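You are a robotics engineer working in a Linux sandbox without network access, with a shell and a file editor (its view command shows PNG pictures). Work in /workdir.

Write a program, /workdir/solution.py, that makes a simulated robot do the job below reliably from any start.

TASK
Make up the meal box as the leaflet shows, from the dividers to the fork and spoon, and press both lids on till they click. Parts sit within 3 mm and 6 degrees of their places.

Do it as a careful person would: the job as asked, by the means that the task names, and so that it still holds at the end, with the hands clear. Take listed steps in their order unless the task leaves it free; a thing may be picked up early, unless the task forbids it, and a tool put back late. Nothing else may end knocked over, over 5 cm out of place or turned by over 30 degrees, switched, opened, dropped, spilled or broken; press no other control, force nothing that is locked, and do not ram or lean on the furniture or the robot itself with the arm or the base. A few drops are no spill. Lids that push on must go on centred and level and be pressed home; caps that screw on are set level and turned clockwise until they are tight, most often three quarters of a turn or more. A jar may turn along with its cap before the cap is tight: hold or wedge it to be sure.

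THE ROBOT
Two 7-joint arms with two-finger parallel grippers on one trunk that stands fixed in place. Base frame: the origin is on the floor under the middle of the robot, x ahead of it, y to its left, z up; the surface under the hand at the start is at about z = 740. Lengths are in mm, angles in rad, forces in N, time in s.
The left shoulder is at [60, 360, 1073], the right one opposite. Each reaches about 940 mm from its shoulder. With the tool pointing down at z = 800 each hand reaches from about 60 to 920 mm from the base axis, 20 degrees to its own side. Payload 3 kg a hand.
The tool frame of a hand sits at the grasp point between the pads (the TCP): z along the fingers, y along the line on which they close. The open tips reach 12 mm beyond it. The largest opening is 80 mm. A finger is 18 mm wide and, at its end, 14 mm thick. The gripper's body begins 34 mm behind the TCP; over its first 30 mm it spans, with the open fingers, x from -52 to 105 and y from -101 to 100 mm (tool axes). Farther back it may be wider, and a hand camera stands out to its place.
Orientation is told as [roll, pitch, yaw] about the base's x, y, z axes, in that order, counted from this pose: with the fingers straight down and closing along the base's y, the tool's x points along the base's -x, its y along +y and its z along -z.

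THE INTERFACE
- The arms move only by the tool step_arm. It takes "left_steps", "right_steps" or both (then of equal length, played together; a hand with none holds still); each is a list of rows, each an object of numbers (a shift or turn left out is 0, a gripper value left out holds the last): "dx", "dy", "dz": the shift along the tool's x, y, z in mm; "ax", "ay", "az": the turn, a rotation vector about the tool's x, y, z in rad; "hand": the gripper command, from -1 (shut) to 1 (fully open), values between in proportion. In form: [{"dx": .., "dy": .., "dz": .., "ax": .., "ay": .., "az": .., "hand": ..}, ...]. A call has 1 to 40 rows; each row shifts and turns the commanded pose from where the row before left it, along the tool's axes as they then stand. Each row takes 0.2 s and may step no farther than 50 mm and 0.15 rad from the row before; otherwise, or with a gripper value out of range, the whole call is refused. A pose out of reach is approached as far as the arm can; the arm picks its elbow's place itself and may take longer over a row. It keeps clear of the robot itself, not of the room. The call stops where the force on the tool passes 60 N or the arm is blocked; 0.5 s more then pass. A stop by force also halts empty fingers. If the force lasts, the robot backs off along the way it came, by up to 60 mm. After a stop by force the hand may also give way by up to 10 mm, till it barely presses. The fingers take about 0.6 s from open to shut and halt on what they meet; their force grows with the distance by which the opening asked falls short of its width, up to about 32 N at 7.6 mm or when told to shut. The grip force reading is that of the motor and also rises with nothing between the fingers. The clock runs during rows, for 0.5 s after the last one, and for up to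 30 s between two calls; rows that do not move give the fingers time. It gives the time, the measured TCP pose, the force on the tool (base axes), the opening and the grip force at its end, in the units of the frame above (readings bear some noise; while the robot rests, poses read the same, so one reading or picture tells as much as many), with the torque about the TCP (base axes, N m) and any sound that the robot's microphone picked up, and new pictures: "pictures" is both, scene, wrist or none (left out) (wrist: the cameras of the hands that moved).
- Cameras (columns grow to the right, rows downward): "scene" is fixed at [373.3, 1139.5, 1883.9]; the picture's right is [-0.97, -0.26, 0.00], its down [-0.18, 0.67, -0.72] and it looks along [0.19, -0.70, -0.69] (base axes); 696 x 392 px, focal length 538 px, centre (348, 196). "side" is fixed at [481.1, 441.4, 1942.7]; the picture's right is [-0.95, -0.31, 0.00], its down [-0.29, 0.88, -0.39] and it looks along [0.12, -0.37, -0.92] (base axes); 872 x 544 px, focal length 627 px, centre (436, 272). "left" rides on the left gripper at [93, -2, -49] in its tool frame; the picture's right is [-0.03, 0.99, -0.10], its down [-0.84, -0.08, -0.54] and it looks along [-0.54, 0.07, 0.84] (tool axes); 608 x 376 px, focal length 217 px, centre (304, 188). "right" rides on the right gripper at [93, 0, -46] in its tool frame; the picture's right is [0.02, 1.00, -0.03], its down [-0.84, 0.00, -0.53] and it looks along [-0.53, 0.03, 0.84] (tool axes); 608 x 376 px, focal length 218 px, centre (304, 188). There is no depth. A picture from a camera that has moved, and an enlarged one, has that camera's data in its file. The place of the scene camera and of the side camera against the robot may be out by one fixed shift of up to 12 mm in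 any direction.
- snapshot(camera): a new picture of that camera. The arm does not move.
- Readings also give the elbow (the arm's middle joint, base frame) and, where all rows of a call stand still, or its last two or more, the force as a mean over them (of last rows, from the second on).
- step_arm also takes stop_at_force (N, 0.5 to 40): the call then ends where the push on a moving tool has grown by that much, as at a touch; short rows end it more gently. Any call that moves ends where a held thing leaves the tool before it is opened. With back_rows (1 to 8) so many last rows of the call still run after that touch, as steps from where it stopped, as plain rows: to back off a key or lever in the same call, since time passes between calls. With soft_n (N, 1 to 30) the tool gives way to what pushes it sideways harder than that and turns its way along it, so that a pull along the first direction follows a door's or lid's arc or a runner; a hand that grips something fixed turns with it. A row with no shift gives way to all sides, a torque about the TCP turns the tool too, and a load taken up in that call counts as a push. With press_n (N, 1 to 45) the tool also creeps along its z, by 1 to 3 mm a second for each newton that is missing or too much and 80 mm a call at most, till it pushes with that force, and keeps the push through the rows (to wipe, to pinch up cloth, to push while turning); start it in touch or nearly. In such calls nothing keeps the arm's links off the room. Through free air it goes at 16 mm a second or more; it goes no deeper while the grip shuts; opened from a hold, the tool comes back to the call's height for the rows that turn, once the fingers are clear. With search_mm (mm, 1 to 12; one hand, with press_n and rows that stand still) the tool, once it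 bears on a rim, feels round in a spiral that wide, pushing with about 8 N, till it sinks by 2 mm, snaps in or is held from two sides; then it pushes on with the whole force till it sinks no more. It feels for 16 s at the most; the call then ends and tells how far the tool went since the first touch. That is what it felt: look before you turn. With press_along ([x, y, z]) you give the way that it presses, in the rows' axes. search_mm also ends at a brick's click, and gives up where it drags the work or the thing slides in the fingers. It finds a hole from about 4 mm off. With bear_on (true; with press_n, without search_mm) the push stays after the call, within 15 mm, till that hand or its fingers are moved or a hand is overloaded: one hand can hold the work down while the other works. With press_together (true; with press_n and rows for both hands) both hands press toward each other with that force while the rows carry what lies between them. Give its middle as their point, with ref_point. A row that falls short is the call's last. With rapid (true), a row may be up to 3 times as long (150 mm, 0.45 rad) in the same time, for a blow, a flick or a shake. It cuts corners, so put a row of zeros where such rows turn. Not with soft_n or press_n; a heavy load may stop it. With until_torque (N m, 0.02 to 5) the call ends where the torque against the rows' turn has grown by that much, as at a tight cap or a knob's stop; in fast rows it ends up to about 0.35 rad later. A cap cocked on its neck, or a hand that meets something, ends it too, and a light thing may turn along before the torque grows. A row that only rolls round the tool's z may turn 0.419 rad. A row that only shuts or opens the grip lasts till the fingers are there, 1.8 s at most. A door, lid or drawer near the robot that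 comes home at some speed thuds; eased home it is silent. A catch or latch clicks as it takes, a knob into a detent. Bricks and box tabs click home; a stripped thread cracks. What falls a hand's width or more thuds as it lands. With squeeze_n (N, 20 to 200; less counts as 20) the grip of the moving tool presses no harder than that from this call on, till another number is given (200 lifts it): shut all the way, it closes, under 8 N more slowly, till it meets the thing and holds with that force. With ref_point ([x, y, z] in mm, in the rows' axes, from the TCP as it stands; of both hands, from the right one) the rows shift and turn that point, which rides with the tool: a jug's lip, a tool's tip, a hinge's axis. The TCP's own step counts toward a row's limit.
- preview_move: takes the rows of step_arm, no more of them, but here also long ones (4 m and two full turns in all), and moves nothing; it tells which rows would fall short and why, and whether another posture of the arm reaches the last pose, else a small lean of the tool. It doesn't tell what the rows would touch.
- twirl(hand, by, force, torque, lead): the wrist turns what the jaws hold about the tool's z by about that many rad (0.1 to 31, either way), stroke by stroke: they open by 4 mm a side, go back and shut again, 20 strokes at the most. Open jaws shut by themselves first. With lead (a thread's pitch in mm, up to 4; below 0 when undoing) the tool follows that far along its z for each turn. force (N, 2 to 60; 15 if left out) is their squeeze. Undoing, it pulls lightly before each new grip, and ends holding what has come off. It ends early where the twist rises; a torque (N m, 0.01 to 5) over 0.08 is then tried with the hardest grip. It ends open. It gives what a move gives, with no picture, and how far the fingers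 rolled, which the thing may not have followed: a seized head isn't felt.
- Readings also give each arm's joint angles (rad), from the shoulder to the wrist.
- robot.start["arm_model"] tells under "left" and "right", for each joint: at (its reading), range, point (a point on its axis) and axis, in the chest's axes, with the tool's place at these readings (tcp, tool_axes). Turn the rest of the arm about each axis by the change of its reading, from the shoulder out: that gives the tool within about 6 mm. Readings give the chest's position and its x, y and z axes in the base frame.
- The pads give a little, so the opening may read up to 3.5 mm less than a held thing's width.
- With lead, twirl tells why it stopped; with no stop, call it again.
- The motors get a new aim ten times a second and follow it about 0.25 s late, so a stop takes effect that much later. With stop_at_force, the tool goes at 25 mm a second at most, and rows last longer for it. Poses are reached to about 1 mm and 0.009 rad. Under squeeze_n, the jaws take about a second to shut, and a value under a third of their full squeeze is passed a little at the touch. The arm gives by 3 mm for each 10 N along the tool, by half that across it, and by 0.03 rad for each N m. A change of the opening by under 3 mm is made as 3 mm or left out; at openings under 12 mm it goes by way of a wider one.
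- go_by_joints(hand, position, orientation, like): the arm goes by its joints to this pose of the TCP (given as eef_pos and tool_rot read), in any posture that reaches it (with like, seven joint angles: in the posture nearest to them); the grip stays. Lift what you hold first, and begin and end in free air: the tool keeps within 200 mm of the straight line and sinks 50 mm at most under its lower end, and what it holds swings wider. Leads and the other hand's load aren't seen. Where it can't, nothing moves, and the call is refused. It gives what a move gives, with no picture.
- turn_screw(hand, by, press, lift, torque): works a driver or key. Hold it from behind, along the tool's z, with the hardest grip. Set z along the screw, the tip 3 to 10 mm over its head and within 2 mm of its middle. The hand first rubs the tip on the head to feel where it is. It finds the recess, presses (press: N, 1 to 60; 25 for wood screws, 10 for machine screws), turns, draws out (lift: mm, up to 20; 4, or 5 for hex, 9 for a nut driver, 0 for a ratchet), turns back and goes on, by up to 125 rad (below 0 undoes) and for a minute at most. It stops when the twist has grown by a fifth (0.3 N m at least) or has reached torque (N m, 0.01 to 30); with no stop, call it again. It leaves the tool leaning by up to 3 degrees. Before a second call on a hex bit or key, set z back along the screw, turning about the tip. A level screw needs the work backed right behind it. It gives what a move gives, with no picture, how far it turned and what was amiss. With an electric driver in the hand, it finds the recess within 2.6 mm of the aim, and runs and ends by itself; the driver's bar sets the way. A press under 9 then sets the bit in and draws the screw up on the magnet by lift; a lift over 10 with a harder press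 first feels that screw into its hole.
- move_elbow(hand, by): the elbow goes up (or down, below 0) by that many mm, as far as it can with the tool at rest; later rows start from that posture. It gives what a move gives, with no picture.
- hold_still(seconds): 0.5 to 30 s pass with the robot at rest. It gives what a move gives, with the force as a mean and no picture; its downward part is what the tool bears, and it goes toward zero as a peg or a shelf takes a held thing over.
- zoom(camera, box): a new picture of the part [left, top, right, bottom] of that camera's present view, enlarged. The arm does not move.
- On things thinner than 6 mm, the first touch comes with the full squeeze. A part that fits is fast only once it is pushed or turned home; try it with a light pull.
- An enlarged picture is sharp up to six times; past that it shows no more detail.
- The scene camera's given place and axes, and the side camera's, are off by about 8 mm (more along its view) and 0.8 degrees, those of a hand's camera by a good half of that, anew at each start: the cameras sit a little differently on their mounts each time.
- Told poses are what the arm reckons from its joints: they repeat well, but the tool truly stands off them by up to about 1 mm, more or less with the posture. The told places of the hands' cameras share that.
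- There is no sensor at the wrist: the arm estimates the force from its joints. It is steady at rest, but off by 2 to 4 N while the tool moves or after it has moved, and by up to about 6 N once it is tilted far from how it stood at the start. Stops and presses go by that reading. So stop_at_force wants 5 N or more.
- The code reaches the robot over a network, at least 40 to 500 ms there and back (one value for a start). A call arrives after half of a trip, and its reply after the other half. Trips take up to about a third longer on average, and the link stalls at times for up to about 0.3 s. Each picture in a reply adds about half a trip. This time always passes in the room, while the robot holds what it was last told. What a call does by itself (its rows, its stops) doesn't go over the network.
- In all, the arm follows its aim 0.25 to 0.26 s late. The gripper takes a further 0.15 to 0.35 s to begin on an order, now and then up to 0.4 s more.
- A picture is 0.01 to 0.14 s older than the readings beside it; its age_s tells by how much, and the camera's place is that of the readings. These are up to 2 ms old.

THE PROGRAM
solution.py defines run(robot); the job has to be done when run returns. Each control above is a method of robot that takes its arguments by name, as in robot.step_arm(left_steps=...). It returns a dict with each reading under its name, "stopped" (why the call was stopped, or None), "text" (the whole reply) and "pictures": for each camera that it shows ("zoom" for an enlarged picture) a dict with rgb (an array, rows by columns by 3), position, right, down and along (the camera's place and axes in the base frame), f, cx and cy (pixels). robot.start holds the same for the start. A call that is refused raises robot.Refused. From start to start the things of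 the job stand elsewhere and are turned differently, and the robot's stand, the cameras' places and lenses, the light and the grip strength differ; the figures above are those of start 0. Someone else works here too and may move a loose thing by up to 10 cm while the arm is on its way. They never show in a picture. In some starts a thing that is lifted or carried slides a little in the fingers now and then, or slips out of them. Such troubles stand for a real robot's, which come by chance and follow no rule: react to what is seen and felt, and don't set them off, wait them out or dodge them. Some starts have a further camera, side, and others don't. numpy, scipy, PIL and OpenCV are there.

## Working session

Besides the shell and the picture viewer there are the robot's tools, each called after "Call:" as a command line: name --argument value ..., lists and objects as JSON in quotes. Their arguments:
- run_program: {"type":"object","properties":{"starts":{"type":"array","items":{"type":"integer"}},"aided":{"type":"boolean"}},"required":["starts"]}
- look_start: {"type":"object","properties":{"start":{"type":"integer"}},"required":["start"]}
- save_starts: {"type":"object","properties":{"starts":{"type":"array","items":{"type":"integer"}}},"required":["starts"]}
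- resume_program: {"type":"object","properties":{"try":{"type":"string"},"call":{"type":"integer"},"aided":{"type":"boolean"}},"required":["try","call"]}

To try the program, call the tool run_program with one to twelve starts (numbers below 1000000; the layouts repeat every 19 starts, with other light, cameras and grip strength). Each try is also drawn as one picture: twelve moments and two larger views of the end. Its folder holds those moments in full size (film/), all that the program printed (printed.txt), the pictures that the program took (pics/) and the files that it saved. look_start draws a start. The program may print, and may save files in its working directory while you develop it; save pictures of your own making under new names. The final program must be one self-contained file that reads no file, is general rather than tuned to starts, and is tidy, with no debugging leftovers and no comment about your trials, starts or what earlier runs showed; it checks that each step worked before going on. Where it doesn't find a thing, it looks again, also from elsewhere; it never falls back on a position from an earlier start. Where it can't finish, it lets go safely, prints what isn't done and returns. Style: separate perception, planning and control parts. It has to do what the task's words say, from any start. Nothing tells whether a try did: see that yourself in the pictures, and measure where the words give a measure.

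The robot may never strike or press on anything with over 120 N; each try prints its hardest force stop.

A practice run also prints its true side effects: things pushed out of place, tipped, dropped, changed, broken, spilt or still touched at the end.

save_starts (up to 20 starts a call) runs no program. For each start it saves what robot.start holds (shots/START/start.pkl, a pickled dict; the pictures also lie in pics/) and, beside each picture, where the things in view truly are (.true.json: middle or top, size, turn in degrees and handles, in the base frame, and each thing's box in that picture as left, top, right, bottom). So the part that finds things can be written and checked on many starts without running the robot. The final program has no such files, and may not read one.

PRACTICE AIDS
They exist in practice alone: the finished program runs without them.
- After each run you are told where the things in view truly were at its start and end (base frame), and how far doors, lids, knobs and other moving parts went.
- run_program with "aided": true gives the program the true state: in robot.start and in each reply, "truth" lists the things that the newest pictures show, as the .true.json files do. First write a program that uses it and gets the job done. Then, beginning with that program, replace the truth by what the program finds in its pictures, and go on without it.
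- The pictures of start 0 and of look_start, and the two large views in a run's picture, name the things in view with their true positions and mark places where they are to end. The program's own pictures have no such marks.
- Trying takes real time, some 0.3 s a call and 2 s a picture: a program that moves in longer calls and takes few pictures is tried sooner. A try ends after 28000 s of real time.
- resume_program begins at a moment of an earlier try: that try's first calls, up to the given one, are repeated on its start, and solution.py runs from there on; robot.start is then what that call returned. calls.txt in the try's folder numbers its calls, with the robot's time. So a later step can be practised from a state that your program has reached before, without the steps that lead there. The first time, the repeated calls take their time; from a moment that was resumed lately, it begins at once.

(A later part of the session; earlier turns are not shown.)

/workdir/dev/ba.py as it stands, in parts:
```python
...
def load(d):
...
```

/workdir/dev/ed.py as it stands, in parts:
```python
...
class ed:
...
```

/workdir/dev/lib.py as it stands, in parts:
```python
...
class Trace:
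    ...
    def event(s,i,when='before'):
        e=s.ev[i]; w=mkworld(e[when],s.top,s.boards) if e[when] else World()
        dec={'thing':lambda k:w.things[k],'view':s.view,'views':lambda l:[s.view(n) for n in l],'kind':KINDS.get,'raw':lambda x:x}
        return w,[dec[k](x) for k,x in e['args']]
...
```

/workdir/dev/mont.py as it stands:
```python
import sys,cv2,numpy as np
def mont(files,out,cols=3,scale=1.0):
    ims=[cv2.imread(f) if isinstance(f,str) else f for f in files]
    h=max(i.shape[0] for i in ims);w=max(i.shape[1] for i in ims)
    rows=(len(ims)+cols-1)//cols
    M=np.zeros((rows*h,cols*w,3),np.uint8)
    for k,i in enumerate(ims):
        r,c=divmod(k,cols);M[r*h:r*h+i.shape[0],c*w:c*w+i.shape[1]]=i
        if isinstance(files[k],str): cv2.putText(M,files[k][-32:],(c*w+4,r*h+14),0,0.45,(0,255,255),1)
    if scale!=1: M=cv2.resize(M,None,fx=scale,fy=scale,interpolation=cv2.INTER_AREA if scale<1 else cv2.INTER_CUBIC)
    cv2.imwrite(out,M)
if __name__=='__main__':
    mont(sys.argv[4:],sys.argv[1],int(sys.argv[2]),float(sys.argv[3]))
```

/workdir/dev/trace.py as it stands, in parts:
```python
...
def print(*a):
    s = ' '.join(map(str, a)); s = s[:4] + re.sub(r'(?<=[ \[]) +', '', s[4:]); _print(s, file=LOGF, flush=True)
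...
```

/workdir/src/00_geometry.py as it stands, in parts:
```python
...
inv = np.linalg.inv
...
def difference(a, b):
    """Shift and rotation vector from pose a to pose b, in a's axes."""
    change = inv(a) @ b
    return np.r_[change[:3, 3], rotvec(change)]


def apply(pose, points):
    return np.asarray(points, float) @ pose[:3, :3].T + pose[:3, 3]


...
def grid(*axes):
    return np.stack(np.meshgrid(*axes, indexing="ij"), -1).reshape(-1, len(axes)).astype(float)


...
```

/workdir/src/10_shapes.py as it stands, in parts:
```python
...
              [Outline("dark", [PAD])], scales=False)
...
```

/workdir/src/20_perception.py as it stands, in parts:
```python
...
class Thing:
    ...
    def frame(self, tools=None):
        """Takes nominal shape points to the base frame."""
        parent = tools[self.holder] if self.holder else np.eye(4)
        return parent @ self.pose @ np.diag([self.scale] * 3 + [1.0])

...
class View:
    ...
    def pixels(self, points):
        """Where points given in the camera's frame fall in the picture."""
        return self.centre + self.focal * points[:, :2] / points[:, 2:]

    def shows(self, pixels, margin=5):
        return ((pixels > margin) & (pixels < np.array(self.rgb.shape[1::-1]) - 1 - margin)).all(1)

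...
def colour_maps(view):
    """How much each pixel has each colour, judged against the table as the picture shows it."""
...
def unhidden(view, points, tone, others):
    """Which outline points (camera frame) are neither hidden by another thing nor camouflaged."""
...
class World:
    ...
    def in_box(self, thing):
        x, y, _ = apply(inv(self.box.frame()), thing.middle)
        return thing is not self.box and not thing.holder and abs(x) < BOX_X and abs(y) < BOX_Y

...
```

```bash
cd /workdir && python3 - <<'E'
import sys; sys.path.insert(0,'dev')
from ed import ed
e=ed('trace')
e("difference(a[1], a[0].tool @ a[0].load.pose)","difference(a[1], a[0].tool)")
e("if s.startswith(('Trying', 'Not done', 'END', 'Traceback')): KEY.append(s[-200:])","if s.startswith(('Trying', 'Not done', 'END', 'Traceback')) and s[-200:].replace('Trying again: ', '') not in KEY: KEY.append(s[-200:].replace('Trying again: ', ''))")
E
cat dev/ed.py dev/lib.py; ls runs | tail -8; cut -c1-170 runs/013_start5/trace.txt | head -60
```

```text
"""tiny patch helper: ed(file)(old,new)"""
import glob
class ed:
    def __init__(s,n): s.p=(glob.glob(f'/workdir/src/*{n}*.py') or glob.glob(f'/workdir/dev/{n}.py'))[0]
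    def __call__(s,a,b):
        t=open(s.p).read(); assert t.count(a)==1,(t.count(a),a); open(s.p,'w').write(t.replace(a,b)); return s
    def between(s,a,b,new):
        t=open(s.p).read(); assert t.count(a)==1,(t.count(a),a); i=t.index(a); j=t.index(b,i+1) if b else len(t); open(s.p,'w').write(t[:i]+new+t[j:]); return s
"""loads src/*.py into this namespace, plus helpers for the old datasets"""
import glob,sys,pickle,time,json,os
os.environ['OMP_NUM_THREADS']='1'
for _f in sorted(glob.glob('/workdir/src/*.py')): exec(compile(open(_f).read(),_f,'exec'))
sys.path.insert(0,'/workdir/dev')
from mont import mont
np.set_printoptions(precision=2,suppress=True,linewidth=170)
cv2.setNumThreads(1)
NAMES={'meal box':BOX,'long divider':LONG,'short divider':SHORT,'short divider2':SHORT,'rice tub':RICE,'stew tub':STEW,'sauce pot':POT,'sauce pot lid':CAP,'takeaway fork':FORK,'takeaway spoon':SPOON,'meal box lid':LID,'meal box leaflet':LEAFLET}
DIRS=sorted(glob.glob('/workdir/runs/00[56]_*'),key=lambda s:int(s.split('start')[1]))
def campose(c):
    T=shift(*c['position']); U,_,V=np.linalg.svd(np.stack([c['right'],c['down'],c['along']],1)); T[:3,:3]=U@V; return T
def tpose(t): return shift(*t['centre'])@turn(Z*np.radians(t['yaw']))@shift(z=-t['size'][2]/2)
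def old(d,cal=True):
    L=pickle.load(open(d+'/log.pkl','rb')); mounts={}; x=pickle.load(open('/workdir/dev/ba1.pkl','rb')); key='../runs/'+d.split('/')[-1]
    for h in('left','right'):
        Ms=[inv(l['tcp'])@campose(l['pic']) for l in L if l['hand']==h]
        mounts[h]=Mount(Ms[0]@nudge(np.median([difference(Ms[0],M) for M in Ms],0)))
        if cal: mounts[h].error=x[key,h].copy()
    vs=[]
    for l in L:
        c=l['pic']; tools={k:v[0] for k,v in l['tcps'].items()}; tools[l['hand']]=campose(c)@inv(mounts[l['hand']].told)
        v=View(c['rgb'],c['f'],np.array([c['cx'],c['cy']])-.5,l['hand'],mounts[l['hand']],tools,{k:v[1] for k,v in l['tcps'].items()}); v.tag=l['tag']; v.truth=l['truth']; vs.append(v)
    return vs,mounts,truths(vs[:8]),x[key,'s'][0]
def truths(vs):
    th={}
    for v in vs:
        for t in v.truth:
            k=t['name']
            if k=='short divider' and k in th and norm(np.subtract(th[k]['centre'],t['centre']))>10: k+='2'
            th[k]=t
    return th
def draw(v,things,others=(),k=1,g=.7):
    im=(255*(v.rgb[...,::-1]/255.)**g).astype(np.uint8); im=cv2.resize(im,None,fx=k,fy=k,interpolation=cv2.INTER_CUBIC)
    for t in things:
        m=match(v,t,others,.7)
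        for a,h in zip(v.pixels(m.points),m.hits): cv2.circle(im,tuple(np.round(((a+.5)*k-.5)*16).astype(int)),14,(0,255,255) if h else (255,0,255),-1,cv2.LINE_AA,4)
    return im[::-1,::-1].copy()
KINDS={k.name:k for k in NAMES.values()}
def mkworld(things,bare,boards):
    w=World(); w.things=[Thing(KINDS[t[0]],*t[1:]) for t in things]; w.box=w.things[0]; w.table=w.box.pose[2,3]; w.scale=w.box.scale; w.top=bare; w.boards=boards; return w
def oldworlds():
    r={**pickle.load(open('/workdir/dev/id0.pkl','rb')),**pickle.load(open('/workdir/dev/id1.pkl','rb'))}
    return {int(d.split('start')[1]):mkworld(r[d][0],*r[d][2:]) for d in DIRS if d in r}
def topview(w,extra=(),label=''):
    im=np.zeros(w.top.shape+(3,),np.uint8); im[w.top>0]=170; im[w.boards>0]=(60,110,150)
    for t,c in [(t,(0,0,255)) for t in w.things if not t.holder]+[(t,(255,0,0)) for t in extra]:
        for p in t.kind.body.pieces: cv2.polylines(im,[cv2.convexHull(np.c_[w.cells(apply(t.frame(),p))[::-1]].astype(np.int32))],True,c)
    im=im[::-1,::-1].copy(); cv2.putText(im,str(label),(5,20),0,.7,(0,255,255),2); return im
class Trace:
    def __init__(s,d):
        if not d.startswith('/'): d='/workdir/runs/'+d
        s.d=d; s.__dict__.update(pickle.load(open(d+'/trace.pkl','rb'))); s.mounts={h:Mount(m) for h,m in s.told.items()}
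        s.files=dict(zip(sorted(s.views),sorted([f for f in glob.glob(d+'/pics/*.png') if '/000_' not in f],key=lambda f:int(os.path.basename(f).split('_')[0]))))
        for h,m in s.ev[-1]['mounts'].items(): s.mounts[h].error=m
    def view(s,n):
        f,c,h,tools,gaps,truth=s.views[n]; v=View(cv2.imread(s.files[n])[...,::-1].copy(),f,c,h,s.mounts[h],tools,gaps); v.n=n; v.truth=truth; return v
    def event(s,i,when='before'):
        e=s.ev[i]; w=mkworld(e[when],s.top,s.boards) if e[when] else World()
        dec={'thing':lambda k:w.things[k],'view':s.view,'views':lambda l:[s.view(n) for n in l],'kind':KINDS.get,'raw':lambda x:x}
        return w,[dec[k](x) for k,x in e['args']]
    def pics(s,i,when='after'):
        w,a=s.event(i,when); vs=[v for x in a for v in (x if isinstance(x,list) else [x]) if isinstance(v,View)]
        ts=[t for t in a if isinstance(t,Thing)] or w.things
        return [draw(v,ts,w.things) for v in vs]
012_start2
012_start4
013_start1
013_start3
013_start4
013_start5
013_start6
013_start7
  E0 find_box -> box[806.6 -131.2 751. ] | 
  E1 calibrate -> | 
  E2 find_leaflet -> | 
   JOINTS right [-0.4 -0.3 0.2 2.6 0.1 0.8 -0.3] 
   JOINTS left [0.3 -0.3 -0.6 2.6 -0.3 0.8 -0. ] 
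  E3 calibrate -> | 
  E4 identify -> long divider[915. 180.6 758.9] | 
  E5 identify -> short divider[751.9 116.2 758.3] | 
  E6 identify -> short divider[814.4 94.1 759.1] | 
  E7 identify -> rice tub[618.2 182.3 768.2] | 
  E8 identify -> stew tub[630.3 64.9 767.7] | 
  E9 identify -> sauce pot[616. 277.5 763.9] | 
  E10 identify -> pot lid[776.9 322.6 743. ] | 
  E11 identify -> fork[646.3 -435.9 759.4] | 
  E12 identify -> spoon[563.7 -321.6 744.7] | 
  E13 identify -> box lid[793.4 -392.9 775.6] | 
  E14 measure box[806.5 -131.3 751.8] -> True d[0.5 0. -0. -0. 0. 0. ] | box:97/264,79/311
#39 take box[806.5 -131.3 751.8]
   pick right [0. 89.6 20.6] z[0.0, 0.0, -1.0] open 15 cost 0.0
  E15 missing box[806.5 -131.3 751.8] -> d[0. 0. 0. 0. -0. 0.] | box:100/211 box l:0/0
   #44 r stop_8 z757.0 F[0 1 0] g15.6 
   #45 r squee200 z757.1 F[0 1 0] g3.0 
#47 set_down right
   #48 r stop_8 z757.5 F[-1 2 -2] g3.0 
   #49 r squee200 z757.5 F[-1 1 0] g12.0 
  E16 measure box[677.3 -111.8 751.8] -> True d[-0.4 -0.7 -0. -0. 0. -0.1] | box:95/289,79/265
   JOINTS right [-0.6 -0.3 0.4 2.6 0.1 0.8 -0.3] 
  E17 measure long divider[915.2 180.1 757.7] -> True d[-0.3 -0.4 -1.2 0.2 -0.3 -0.1] | long :96/176,82/174
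#59 take long divider[915.2 180.1 757.7] 200.00
   pick left [-29.9 13.1 24.3] z[0.0, -0.39, -0.92] open 22 cost 9.4
  E18 missing long divider[915.2 180.1 757.7] -> d[0. 0. 0. -0. -0. -0.] | long :98/202 short:0/0 short:100/71
   #63 l stop_8 z769.2 F[2 -1 1] g21.9 
   #64 l squee200 z769.3 F[2 0 1] g0.0 
   #65 l squee200 z769.3 F[2 0 1] g22.0 
Trying again: the fingers did not close on the long divider.
  E19 measure long divider[915.2 180.1 757.7] -> False d[0. 0. 0. -0. -0. -0.] | long :2/252,58/161
Trying again: the long divider is not where it was.
#71 search long divider[915.2 180.1 757.7]
  E20 identify ['long divider[915.2 180.1 757.7]'] -> long divider[928.2 168.8 747.6] | 
  E21 refind long divider[928.2 168.8 747.6] -> True d[-1.8 -4.7 2.5 89.6 7.7 -1.1] | 
  E22 measure long divider[927.8 170.1 747.8] -> True d[0.9 0.2 -1.1 -0.4 -0.8 -0.6] | long :98/186,95/186
#81 take long divider[927.8 170.1 747.8] 200.00
   
Trying again: there is no way to take the long divider.
  E23 measure long divider[928. 169.9 747.7] -> True d[-0. -0.2 0.3 -0.2 0. 0. ] | long :96/182,97/188
#85 take long divider[928. 169.9 747.7] 200.00
   
Trying again: there is no way to take the long divider.
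  E24 measure long divider[927.9 169.9 747.7] -> True d[-0. 0.1 -0.1 0.1 0. -0. ] | long :100/179,94/198
#89 take long divider[927.9 169.9 747.7] 200.00
   
Trying again: there is no way to take the long divider.
  E25 measure long divider[927.9 170. 747.6] -> True d[0.1 -0.1 0. 0.1 0. 0. ] | long :96/203,99/167
#93 take long divider[927.9 170. 747.6] 200.00
   
Trying again: there is no way to take the long divider.
  E26 measure long divider[927.8 170. 747.7] -> True d[-0.1 0.1 -0.1 -0. 0. -0. ] | long :100/165,97/205
#97 take long divider[927.8 170. 747.7] 200.00
   
Trying again: there is no way to take the long divider.
```

```bash
cd /workdir && cat dev/raw.py dev/show.py; cat src/10_shapes.py | sed -n 95,241p; python3 dev/raw.py 2 1.3 013_5:E17:E18:E22
```

```text
from lib import *
ims=[]
for a in sys.argv[3:]:
    d,*es=a.split(':'); t=Trace(d.replace('_','_start'))
    for e in es:
        if e[0]=='f': ims+=glob.glob(f'{t.d}/film/{int(e[1:]):02d}_*')
        elif e[0]=='E': ims+=[draw(v,[]) for x in t.event(int(e[1:]))[1] for v in (x if isinstance(x,list) else [x]) if isinstance(v,View)]
        else: ims.append(draw(t.view(int(e)),[]))
mont(ims,'/workdir/view/a.png',int(sys.argv[1]),float(sys.argv[2]))
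from lib import *
ims=[]
for a in sys.argv[2:]:
    d,*es=a.split(':'); t=Trace(d.replace('_','_start'))
    for e in es: ims+=t.pics(int(e))
mont(ims,'/workdir/view/a.png',4 if len(ims)>6 else 2 if len(ims)<5 else 3,float(sys.argv[1]))
    body: Body
    outlines: list
    pattern: Pattern = None
    folds: int = 1                      # how many times it looks the same in one turn about z; 0 if round
    faces: tuple = (np.eye(4),)         # the ways in which it can lie on a level surface
    scales: bool = True                 # whether it shares the size factor of the set
    opaque: Body = None                 # what blocks the view, if not the whole body


FLOOR = 4.2
WALL = 3.0
BOX_X, BOX_Y, BOX_Z = 98.0, 90.0, 30.0
RING_Y = 36.0
DIVIDER_Z, RIB_X = 24.7, 29.5
TUB_X, TUB_Y, TUB_Z = 28.8, 46.6, 43.7
POT_R, POT_Z = 22.15, 33.85
CAP_R, CAP_Z = 25.6, 12.5
HANDLE_Y, HANDLE_Z = 6.72, 57.8
NECK_Y, NECK_Z = 3.8, 10.0
BOARD_Z = 9.5


def box_kind():
    arc = np.linspace(0, np.pi / 2, 4)
    rings = [(1.5 * (1 - np.cos(t)), BOX_Z - 1.5 * (1 - np.sin(t))) for t in arc]
    rings += [(0.77 + 2.5 * (1 - np.cos(t)), 2.5 * (1 - np.sin(t))) for t in arc]
    shell = np.vstack([oblong(BOX_X - inset, BOX_Y - inset, 5.8 - inset, z) for inset, z in rings])
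    pieces = [grid((-BOX_X, BOX_X), (-BOX_Y, BOX_Y), (0, FLOOR))]
    for side in (-1, 1):
        pieces += [grid((side * BOX_X, side * (BOX_X - WALL)), (-BOX_Y, BOX_Y), (0, BOX_Z)),
                   grid((-BOX_X, BOX_X), (side * BOX_Y, side * (BOX_Y - WALL)), (0, BOX_Z))]
    outlines = [Outline("dark", [shell]), Outline("light", [circle(24.7, 9.3, RING_Y)]),
                Outline("dark", [circle(21.25, 9.3, RING_Y)])]
    on = np.vstack([border(80, 76, 18), border(60, 66, 18)])
    return Kind("box", Body(pieces, 8), outlines, Pattern("dark", 6, on, border(118, 114, 18)))


def divider_kind(name, half_length, ribs):
    pieces = [np.vstack([grid((-half_length, half_length), (-1.4, 1.4), (2.5, DIVIDER_Z)),
                         grid((2.2 - half_length, half_length - 2.2), (-1.4, 1.4), [0])])]
    pieces += [grid((x + 2 * side, x + 5 * side), (-5.46, 5.46), (0, 23.7)) for x in ribs for side in (-1, 1)]
    along = np.linspace(4 - half_length, half_length - 4, 11)
    ends = np.outer((-1, 1), half_length + np.array([6, 10, 14])).ravel()
    off = np.vstack([grid(along, (-12, 12), [12]), grid(along, [0], (-8, 33)), grid(ends, [0], (6, 12, 18))])
    flat = shift(z=5.46 if ribs else 1.4) @ turn(X * np.pi / 2)
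    return Kind(name, Body(pieces), [Outline("red", pieces)], Pattern("red", 2.5, grid(along, [0], (5, 12, 20)), off),
                folds=2, faces=(np.eye(4), flat))


def tub_kind(name, tone, colour):
    rim = oblong(TUB_X, TUB_Y, 11.5, TUB_Z)
    outlines = [Outline(tone, [rim]), Outline("shade", [oblong(27.15, 44.05, 10.75, TUB_Z)])]
    on = np.vstack([border(22, 39, 42), border(10, 25, 42, 4)])
    return Kind(name, Body([np.vstack([rim, oblong(26.3, 42.9, 10, 0)])]), outlines,
                Pattern(colour, 3, on, border(39, 57, 42)), folds=2)


def pot_kind():
    shell = np.vstack([circle(POT_R, POT_Z), circle(19.6, 1.7), circle(18, 0)])
    sauce = Outline("dark", [circle(21.0, POT_Z), circle(21.05, POT_Z - 3.3)], overlap=True)
    on = np.vstack([circle(15, 31, count=12), circle(7, 31, count=6)])
    return Kind("sauce pot", Body([shell]), [sauce, Outline("any", [shell])],
                Pattern("sauce", 3, on, circle(26, 33, count=16)), folds=0)


def cap_kind():
    shell = np.vstack([circle(CAP_R, 0), circle(CAP_R, CAP_Z - 1.5), circle(CAP_R - 1.5, CAP_Z)])
    on = np.vstack([circle(21, 9, count=12), circle(10, 9, count=6)])
    return Kind("pot lid", Body([shell]), [Outline("orange", [shell])],
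                Pattern("orange", 3, on, circle(32, 9, count=16)), folds=0)


def cutlery_kind(name, pieces, on, off):
    over = shift(z=12) @ turn(X * np.pi)
    mirrored = [np.vstack([points, np.multiply(points, (1, -1, 1))]) for points in (on, off)]
    return Kind(name, Body(pieces), [Outline("green", pieces)], Pattern("green", 2.5, *mirrored),
                faces=(np.eye(4), over))


def fork_kind():
    pieces = loft((-82, -78, -68, -45, -20, 2, 18, 25, 35, 43, 50),
                  (2.6, 6.4, 7, 6.2, 4.6, 3.6, 3.8, 6.7, 11.6, 12.6, 12.7),
                  (2, 2.1, 2.2, 4.6, 8, 10.1, 8.4, 5.6, 3.3, 2, 1.3),
                  (1.2, 1.8, 1.9, 1.9, 1.9, 2, 1.9, 1.6, 1.2, 1, 1))
    tines = [loft((49, 66, 82), (2.2, 2, 0.7), (1.3, 3.1, 9.1), (1, 1, 0.6), side * np.array([10.2, 9.4, 8.9]))
             for side in (-1, 1)]
    pieces += [np.vstack(pair) for pair in zip(*tines)]
    on = [(-76, 2, 2), (-60, 2, 3), (-45, 1, 5), (-25, 0, 8), (-5, 0, 10), (15, 0, 9), (30, 3, 4), (38, 7, 3),
          (46, 8, 2), (46, 2, 2), (58, 3, 2), (68, 3, 4)]
    off = [(-89, 0, 2), (-70, 12, 2), (-55, 12, 4), (-40, 11, 5), (-15, 10, 8), (10, 9, 9), (22, 12, 7), (42, 17, 2),
           (52, 17, 2), (62, 16, 3), (89, 4, 9)]
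    return cutlery_kind("fork", pieces, on, off)


def spoon_kind():
    pieces = loft((-78.3, -74, -64, -42, -18, 4, 20, 26), (2.6, 6.5, 7, 6.2, 4.7, 3.7, 3.85, 6),
                  (2.2, 2.1, 2.6, 4.95, 8.3, 10.1, 9.4, 7.7), (1.2, 1.8, 1.9, 1.9, 1.9, 2, 1.9, 1.6))
    rim = loft((26, 32, 41, 51, 62, 71, 76, 78.3), (6, 12.1, 16.15, 17.4, 15.4, 11.45, 7.1, 2.2), 8.3, 0.7)
    belly = [circle(1, z, count=12) * (a, b, 1) + (51, 0, 0) for a, b, z in ((19, 12.5, 3.6), (8, 5, 0.4))]
    on = [(-73, 2, 2), (-60, 2, 3), (-45, 1, 5), (-25, 0, 8), (-5, 0, 10), (15, 0, 9), (33, 6, 7), (42, 13, 8),
          (51, 14, 8), (60, 12, 8), (70, 6, 8), (60, 0, 6)]
    off = [(-85, 0, 2), (-70, 12, 2), (-55, 12, 4), (-40, 11, 5), (-15, 10, 8), (10, 9, 9), (20, 11, 9), (42, 22, 8),
           (60, 21, 8), (76, 14, 8), (84, 3, 9)]
    return cutlery_kind("spoon", pieces + [np.vstack(rim + belly)], on, off)


def lid_kind():
    handle = np.vstack([oblong(34.7 - inset, HANDLE_Y - inset, 2.5 - inset, z)
                        for inset, z in ((0, 37.2), (0, HANDLE_Z - 2.4), (2.3, HANDLE_Z))])
    cover = grid((-101.5, 101.5), (-93.5, 93.5), (0, 36))
    along = np.linspace(-29, 29, 7)
    off = np.vstack([grid(along, (-18, 18), [50]), grid((-45, 45), (-6, 0, 6), [50]), border(60, 40, 50, 3)])
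    return Kind("box lid", Body([cover, handle], 6), [Outline("dark", [handle])],
                Pattern("dark", 3, grid(along, (-3, 3), (42, 53)), off), folds=2, opaque=Body([handle]))


def leaflet_kind():
    def face(x, z):
        points = grid(x, [0], z)
        return points + np.outer(points[:, 2] * 0.577 - 96.5, Y)

    wedge = np.vstack([face((-210, 210), (0, 265)), grid((-210, 210), [96.5], [0])])
    on = np.vstack([face((-120, -100, -80, 80, 100, 120), (30, 55)), face((-170, -130, -70, -30, 50), [105]),
                    face((-150, -50, 50), [193])])
    off = face((-190, -165, -35, -10, 10, 35, 165, 190), (20, 50))
    return Kind("leaflet", Body([wedge], 40), [], Pattern("print", 8, on, off), scales=False)


BOX, POT, CAP, FORK, SPOON, LID = box_kind(), pot_kind(), cap_kind(), fork_kind(), spoon_kind(), lid_kind()
LONG = divider_kind("long divider", 94.45, (-RIB_X, RIB_X))
SHORT = divider_kind("short divider", 50.4, ())
RICE = tub_kind("rice tub", "white", "rice")
STEW = tub_kind("stew tub", "yellow", "stew")
LEAFLET = leaflet_kind()

# The hand in its tool frame; a finger has its own frame, with the pad's face at y = 0.
TIP, FINGER_X, FINGER_Y = 12.45, 9.0, 13.8
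PAD = np.vstack([oblong(8.76, 12.0, 4.3, y)[:, [0, 2, 1]] for y in (0, 9.44)]) + (0, 0, TIP - 12.0)
PAD[:, 2] = np.maximum(PAD[:, 2], -5.0)
FINGER = Kind("finger", Body([grid((-9, 9), (0, 14.2), (-5, TIP)),
                              np.vstack([grid((-9, 9), (0, 14.2), [-5]), grid((-10.5, 10.5), (2, 25), (-23, -36))])], 2.5),
              [Outline("dark", [PAD])], scales=False)
PALM = Kind("hand", Body([np.vstack([grid((-14, 14), (-94, 94), [-33]), grid((-22, 22), (-102, 102), [-42]),
                                     grid((-32, 32), (-102, 102), [-95])]),
                          grid((-53, -25), (-16, 16), (-44, -95)), grid((80, 114), (-25, 25), (-39, -95)),
                          grid((20, 90), (-22, 22), (-62, -100)),
                          np.vstack([circle(48, z, count=12) for z in (-95, -260)])], 7), [], scales=False)
```

View /workdir/view/a.png

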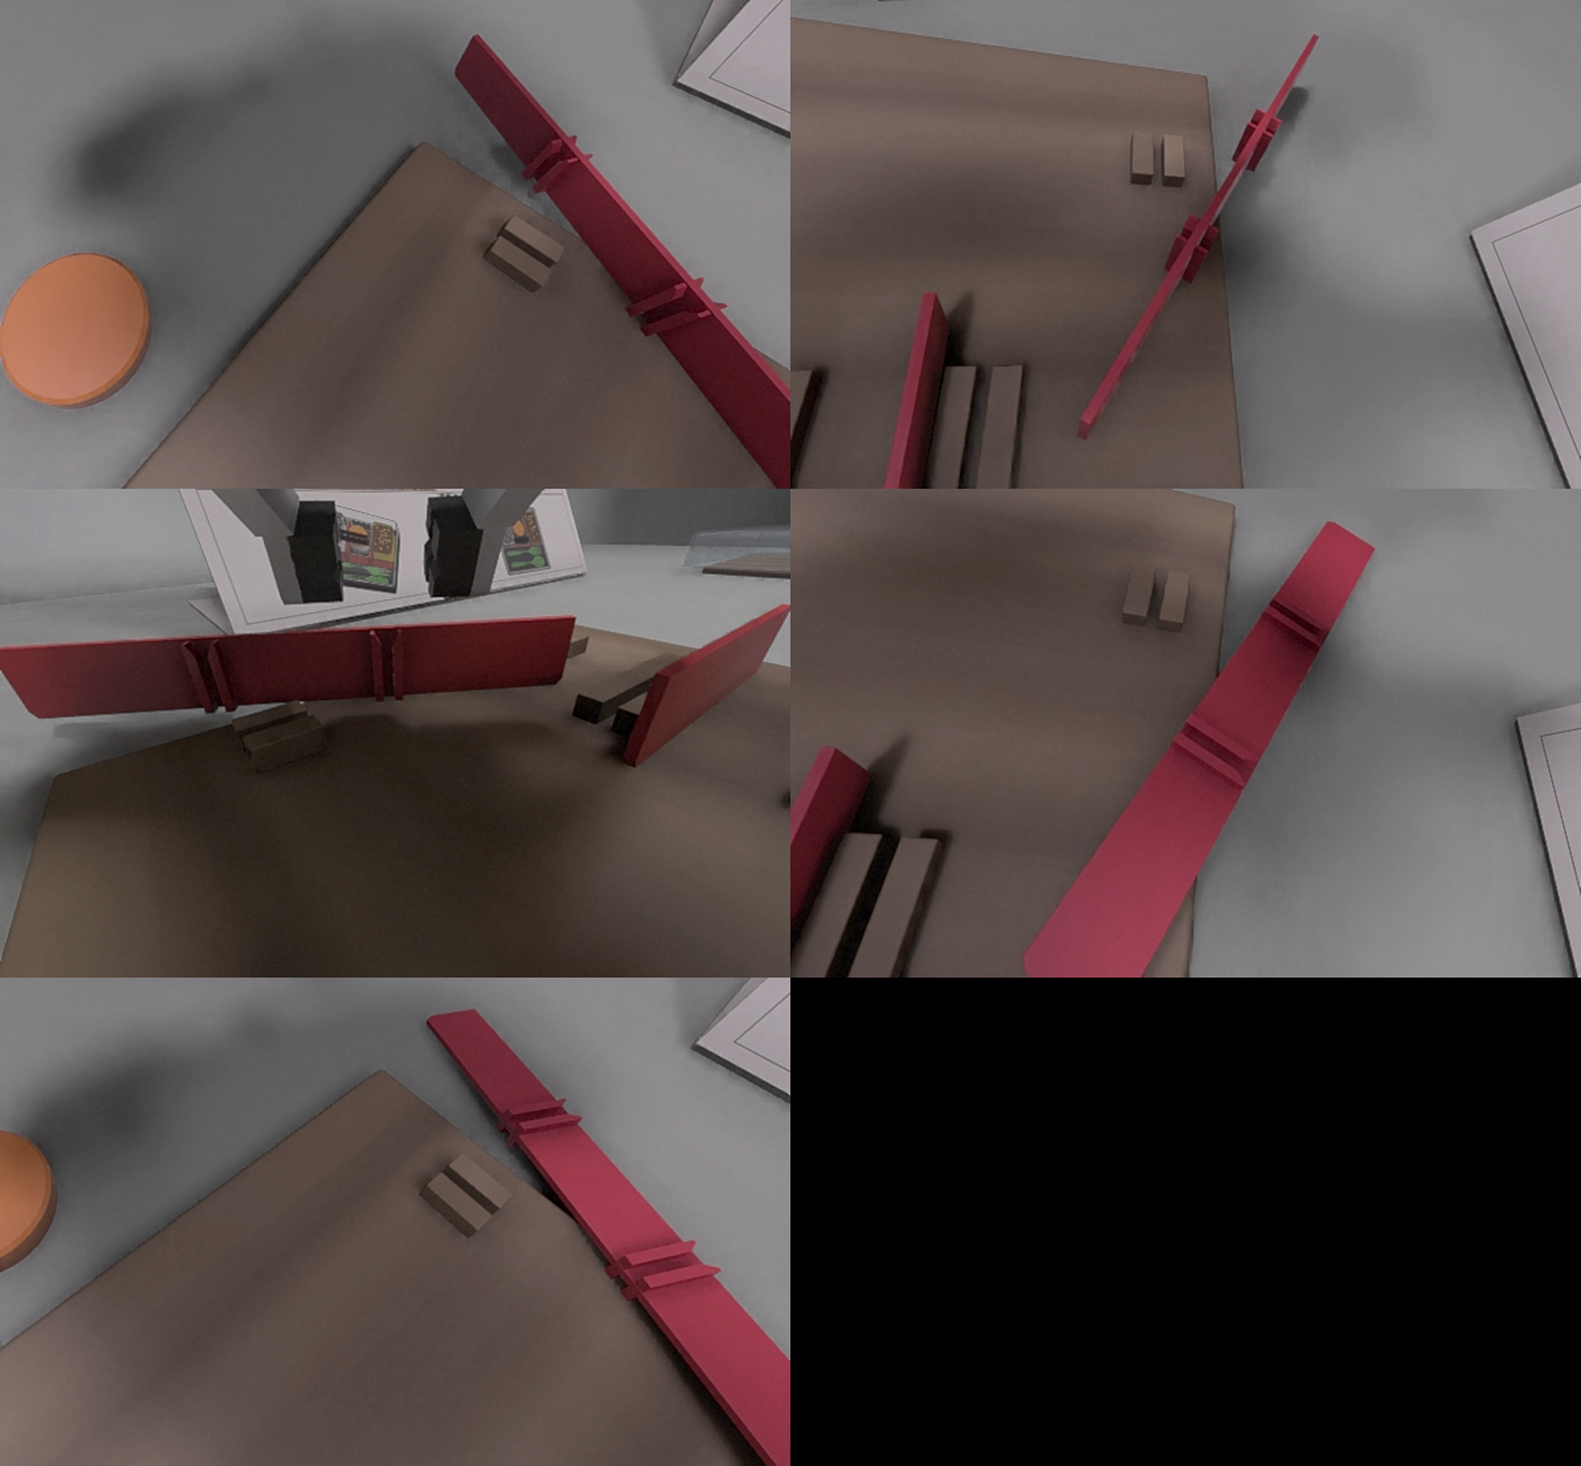

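```bash
cd /workdir && for f in runs/01[0-3]_*/trace.txt runs/00[89]_*/trace.txt; do echo $f; grep -A5 -m1 "take long" $f | grep -v missing | cut -c1-110 | sed -n '1,4p'; done
```

```text
runs/010_start0/trace.txt
#53 take long divider[903.2 164.4 759.9] 200.00
   choose_pick pick left [29.4 13. 24.2] z[-0.0, -0.39, -0.92] open 22 cost 8.6
  E17 measure long divider[903.3 163.5 761.8] -> True d[-0.9 -0.4 1.9 -0.2 0. 0.2] | long :90/166,92/246
   choose_pick pick left [29.4 13. 24.2] z[-0.0, -0.39, -0.92] open 22 cost 8.5
runs/010_start2/trace.txt
#54 take long divider[709.5 564.9 769.3] 200.00
   choose_pick pick left [0. 0. 24.9] z[0.0, 0.0, -1.0] open 15 cost 0.0
  E17 measure long divider[709.4 565.2 769.2] -> True d[0.4 -0.2 -0.1 -0.2 -0.1 0. ] | long :96/169,95/170
   choose_pick pick left [0. 0. 24.9] z[0.0, 0.0, -1.0] open 15 cost 0.0
runs/010_start4/trace.txt
#54 take long divider[863.5 359.7 750.9] 200.00
   choose_pick pick left [0. 1.4 24.4] z[-0.0, -0.07, -1.0] open 17 cost 3.9
  E17 measure long divider[863.7 359.3 751.8] -> True d[-0.4 -0.1 0.9 -0.1 -0.2 0.1] | long :95/183,95/227
   choose_pick pick left [0. 1.4 24.4] z[-0.0, -0.07, -1.0] open 17 cost 3.9
runs/011_start0/trace.txt
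#58 take long divider[903.3 163.5 761.9] 200.00
   pick left [29.4 13. 24.2] z[-0.0, -0.39, -0.92] open 22 cost 8.5
   #62 l stop_8 z774.4 F[-2 2 -2] g22.0 
   #63 l squee200 z773.9 F[-2 2 -3] g9.0 
runs/011_start2/trace.txt
#59 take long divider[709.3 565.1 768.7] 200.00
   pick left [0. 0. 24.9] z[0.0, 0.0, -1.0] open 15 cost 0.0
   #64 l stop_8 z780.9 F[0 1 0] g15.2 
   #65 l squee200 z781.2 F[0 0 0] g2.4 
runs/011_start4/trace.txt
#59 take long divider[863.7 359.1 751.4] 200.00
   pick left [0. 1.4 24.4] z[-0.0, -0.07, -1.0] open 17 cost 3.9
   #63 l stop_8 z764.0 F[1 -1 2] g17.1 
   #64 l squee200 z763.9 F[1 -1 2] g1.9 
runs/012_start0/trace.txt
#59 take long divider[903.3 163.6 761.5] 200.00
   pick left [29.4 13. 24.2] z[-0.0, -0.39, -0.92] open 22 cost 8.6
   #64 l stop_8 z773.6 F[-2 0 -1] g22.3 
   #65 l squee200 z773.7 F[-2 1 -2] g9.0 
runs/012_start2/trace.txt
#58 take long divider[709.2 565. 768.9] 200.00
   pick left [0. 0. 24.9] z[0.0, 0.0, -1.0] open 15 cost 0.0
   #63 l stop_8 z781.8 F[0 1 0] g15.2 
   #64 l squee200 z781.9 F[1 0 0] g2.4 
runs/012_start4/trace.txt
#59 take long divider[863.6 359.2 751.7] 200.00
   pick left [0. 1.4 24.4] z[-0.0, -0.07, -1.0] open 17 cost 3.9
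   #63 l stop_8 z764.5 F[0 -1 1] g17.1 
   #64 l squee200 z764.5 F[-1 0 1] g1.5 
runs/013_start1/trace.txt
#59 take long divider[867.5 413.9 765.1] 200.00
   pick left [0. 1.4 25.1] z[-0.0, -0.07, -1.0] open 18 cost 4.5
   #63 l stop_8 z779.1 F[-1 -2 -1] g17.7 
   #64 l squee200 z779.2 F[-1 -2 1] g2.2 
runs/013_start3/trace.txt
#54 take long divider[608.9 472.3 762.7] 200.00
   pick left [0. 0. 24.4] z[0.0, 0.0, -1.0] open 15 cost 0.0
   #59 l stop_8 z774.7 F[0 2 0] g15.6 
   #60 l squee200 z774.7 F[0 2 0] g2.0 
runs/013_start4/trace.txt
#59 take long divider[863.6 359.1 751.7] 200.00
   pick left [0. 1.4 24.4] z[-0.0, -0.07, -1.0] open 17 cost 3.9
   #64 l stop_8 z765.0 F[0 -1 2] g17.1 
   #65 l squee200 z765.1 F[0 -1 2] g1.5 
runs/013_start5/trace.txt
#59 take long divider[915.2 180.1 757.7] 200.00
   pick left [-29.9 13.1 24.3] z[0.0, -0.39, -0.92] open 22 cost 9.4
   #63 l stop_8 z769.2 F[2 -1 1] g21.9 
   #64 l squee200 z769.3 F[2 0 1] g0.0 
runs/013_start6/trace.txt
#58 take long divider[814.7 535.8 758.5] 200.00
   pick left [0. 0. 25.1] z[0.0, 0.0, -1.0] open 15 cost 0.0
   #62 l stop_8 z770.4 F[-1 0 2] g15.5 
   #63 l squee200 z770.3 F[0 1 2] g2.6 
runs/013_start7/trace.txt
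#59 take long divider[864.2 280.3 758.8] 200.00
   pick left [0. 0. 25.3] z[0.3, 0.0, -0.96] open 15 cost 2.4
   #64 l stop_8 z772.6 F[0 1 0] g14.8 
   #65 l squee200 z772.6 F[0 1 0] g2.3 
runs/008_start2/trace.txt
#56 take long divider[709.4 565.1 769.3] 200.00
   choose_pick pick left [ 0.   0.  24.9] z[0.0, 0.0, -1.0] open 15 cost 0.0
   #57 t136 l {} p[639.9 483.2 897.9] F[1.5 0.2 0. ] gap 79.6 0.2N  {"left joints allow a turn about the tool'
   #59 t139 l {} p[820.6 597.1 898. ] F[ 2.  -0.5 -0.4] gap 79.6 0.2N  {"left joints allow a turn about the to
runs/009_start0/trace.txt
#53 take long divider[903.1 164.4 760.2] 200.00
   choose_pick pick left [67.7 0. 27.9] z[-0.0, -0.39, -0.92] open 15 cost 14.3
  E17 measure long divider[903.3 163.6 761.4] -> True d[-0.7 -0.3 1.3 -0.2 0.1 0.1] | long :91/171,91/241
   choose_pick pick left [49.8 0. 27.9] z[-0.0, -0.39, -0.92] open 15 cost 13.4
runs/009_start2/trace.txt
#54 take long divider[709.4 565. 769.2] 200.00
   choose_pick pick left [0. 0. 24.9] z[0.0, 0.0, -1.0] open 15 cost 0.0
  E17 measure long divider[709.3 565.4 769. ] -> True d[0.5 -0.1 -0.2 -0.2 -0.2 0.1] | long :95/168,92/170
   choose_pick pick left [0. 0. 24.9] z[0.0, 0.0, -1.0] open 15 cost 0.0
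runs/009_start4/trace.txt
#54 take long divider[863.5 359.6 751.2] 200.00
   choose_pick pick left [0. 0. 24.4] z[-0.0, -0.1, -1.0] open 15 cost 3.4
  E17 measure long divider[863.8 359.2 751.9] -> True d[-0.4 -0.3 0.7 -0.1 -0.2 0.1] | long :96/189,95/226
   choose_pick pick left [0. 0. 24.4] z[-0.0, -0.1, -1.0] open 15 cost 3.4
```

```bash
cd /workdir && ls runs/013_start5/film; sed -n 58,70p runs/013_start5/calls.txt | cut -c1-200; grep -n "measure_load long" runs/012_start0/trace.txt | cut -c1-200; python3 dev/raw.py 2 1.2 012_0:E19
```

```text
00_0s.png
01_22s.png
02_37s.png
03_58s.png
04_100s.png
05_113s.png
06_144s.png
07_165s.png
08_195s.png
09_234s.png
10_261s.png
11_305s.png
58 130.8 s step_arm
59 131.1 s zoom
60 135.9 s step_arm
61 137.8 s step_arm
62 138.1 s snapshot
63 141.7 s step_arm
64 143.8 s step_arm
65 145.8 s step_arm
66 147.7 s step_arm
67 155.8 s step_arm
68 156.1 s zoom
69 165.4 s step_arm
70 167.4 s step_arm
35:  E19 measure_load long divider(held) -> True d[-0.3 0.1 0.3 6. -0.2 -2.1] | long :78/103,80/121,99/226,97/254
```

View /workdir/view/a.png

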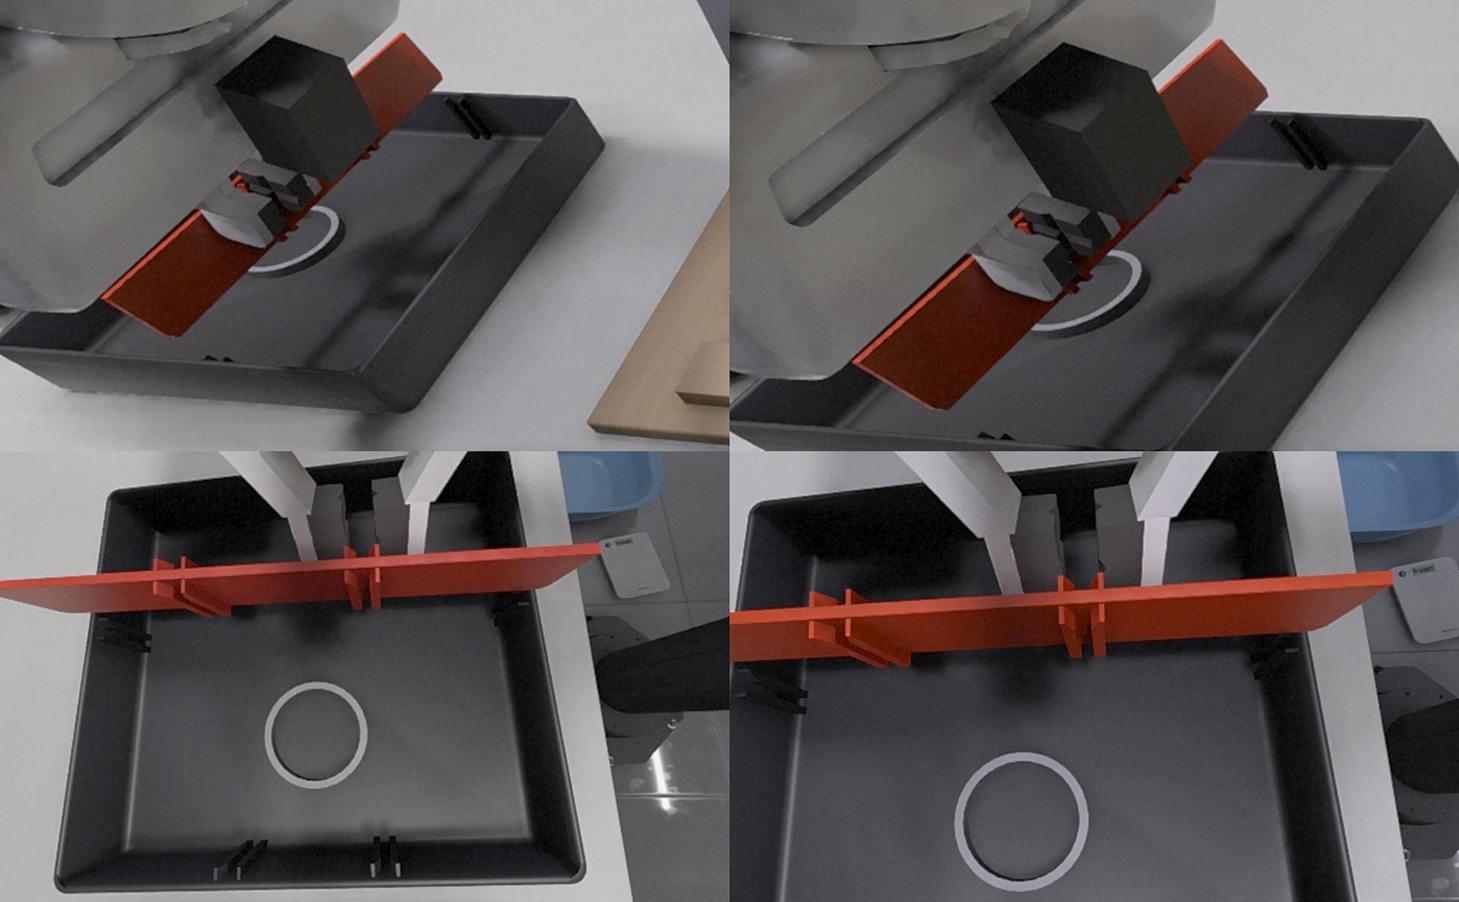

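```bash
cd /workdir && cat > dev/t_slot.py <<'E'
from lib import *
def foot_cover(w,thing,views):
    half=thing.kind.body.high[0]-6
    out=[]
    for view in views:
        row=[]
        for z in (5,18):
            pts=apply(inv(view.camera)@thing.frame(),grid(np.arange(-half,half,4.),[0],[z]))
            ok=view.shows(view.pixels(pts))&unhidden(view,pts,None,[t for t in w.things if t is not thing]+[h for h in view.hands if h.kind is FINGER])
            px=np.clip(view.pixels(pts).round().astype(int),0,np.array(view.rgb.shape[1::-1])-1)
            red=colour_maps(view)['red'][px[:,1],px[:,0]]
            row.append(''.join(' ' if not o else '#' if r>.7 else '+' if r>.3 else '.' for o,r in zip(ok,red)))
        out.append('|'.join(row))
    return out
for d in sorted(glob.glob('/workdir/runs/01[23]_*')):
    t=Trace(d)
    for i,e in enumerate(t.ev):
        if e['name']=='measure' and e['after'][e['args'][0][1]][0] in('long divider','short divider'):
            w,(th,vs)=t.event(i,'after')
            if not w.in_box(th):
                for s in foot_cover(w,th,vs): print(d[-2:],i,s)
E
python3 dev/t_slot.py
```

```text
t0 17 ###############+++###++.....+#.#++.+######+++|###############+####+##.####+#####+#+#+##++##
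t0 17 .....+++++##.#.#+#####.+.+##+#+++++#+++##..++|#############################################
t0 23 ++...+++#####++#++#####|+...+################+.
t0 23 .....+.#++...+..##...++|.+++.+.+.+.+.+.++++....
t0 29 #####+++###+#++++#+++.#|##+#######++####+#++#+#
t0 29 .......................|.......................
t2 17 ++#######+#+#.#.#############+#.#############|###############+.############################
t2 17 ###########.#...###########+##.##############|#############+#.#############################
t2 23 #####...+..........+###|#######################
t2 23 #######################|#######################
t2 29 #######################|#######################
t2 29 #######################|#######################
t4 17 ..+#+########.#.#############+###############|#############.###############################
t4 17 ###############.##############+##############|#############################################
t4 23 #######################|#######################
t4 23 #######################|#######################
t4 29 ###########+....#######|#######################
t4 29 .+#####################|#######################
t1 17      ########################################|     ########################################
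t1 17 #......#######################.#+#......#####|##########################+##################
t1 23                ##+#####|      #########.##+####
t1 23 .......................|........+..............
t1 29 .#.#.##++##+#.+.+.#+#++|#++####################
t1 29 ###+#+####.+.++..+.####|####+###############+##
t3 17 .#############+##############################|#############################################
t3 17 +.+++#+########.############+#+###########   |+++++####################################    
t3 23 #####.#++#++###+++#####|#######################
t3 23 #######################|#######################
t3 29 #######################|#######################
t3 29 ################++#####|#######################
t4 17 .+###########.+.#############+###############|+############.###############################
t4 17 ###############.##############.##############|#############################################
t4 23 #######################|#######################
t4 23 #######################|#######################
t4 29 #############...#######|#######################
t4 29 +.#####################|#######################
t5 17    ############+#############################|       ######################################
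t5 17 #############################################|#############################################
t5 19 ...........................................  |.......................................      
t5 19      .................+#####################.|        ################################+....
t5 22 #############################################| ############################################
t5 22     #########################################|       ######################################
t5 23     #########################################|       ######################################
t5 23 #############################################| ############################+#+#############
t5 24   #############################+#############|    #########################################
t5 24 #############################################|#############################################
t5 25 #############################################|  ###########################################
t5 25 ################.############################|#############################################
t5 26 ################.############################|#############################################
t5 26 #############################################|  ###########################################
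t5 27    ##########################################|    #########################################
t5 27 #############################################|#############################################
t5 28 ##############.##############################|##############.##############################
t5 28 #######################################      |#######################################      
t5 29 #######################################      |#######################################      
t5 29 ##############.##############################|##############.##############################
t5 30 #############################################|##############+##############################
t5 30 ########################################     |#########################################    
t5 31 #############################################| ############################################
t5 31 #############################################|#############################################
t5 32 #############################################|#############################################
t5 32 #############################################| ############################################
t5 33 #############################################|  ###########################################
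t5 33 ################.############################|################+############################
t5 34 #############################################|#############################################
t5 34     #########################################|    #########################################
t5 35     #########################################|    #########################################
t5 35 #############################################|#############################################
t6 17 ##############.#+###########.##############  |###########################################  
t6 17 ##############+#.############################|#############################################
t6 23 #######################|#######################
t6 23 #######################|#######################
t6 29 #######################|#######################
t6 29 #####+.+..+.#+...++####|#######################
t7 17 .....++#+###+..+.+.+++#+#+++..#.+............|......++#####+#.##+###+#+#++.####+++.++++++++
t7 17 ..............####+++++#++++######+++++++++++|.............+#######+#+#########++++++++++++
t7 23 .......................|.......................
t7 23 .....................+.|.......................
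t7 29 .......................|.......................
t7 29 ......++.#.............|.......................
```

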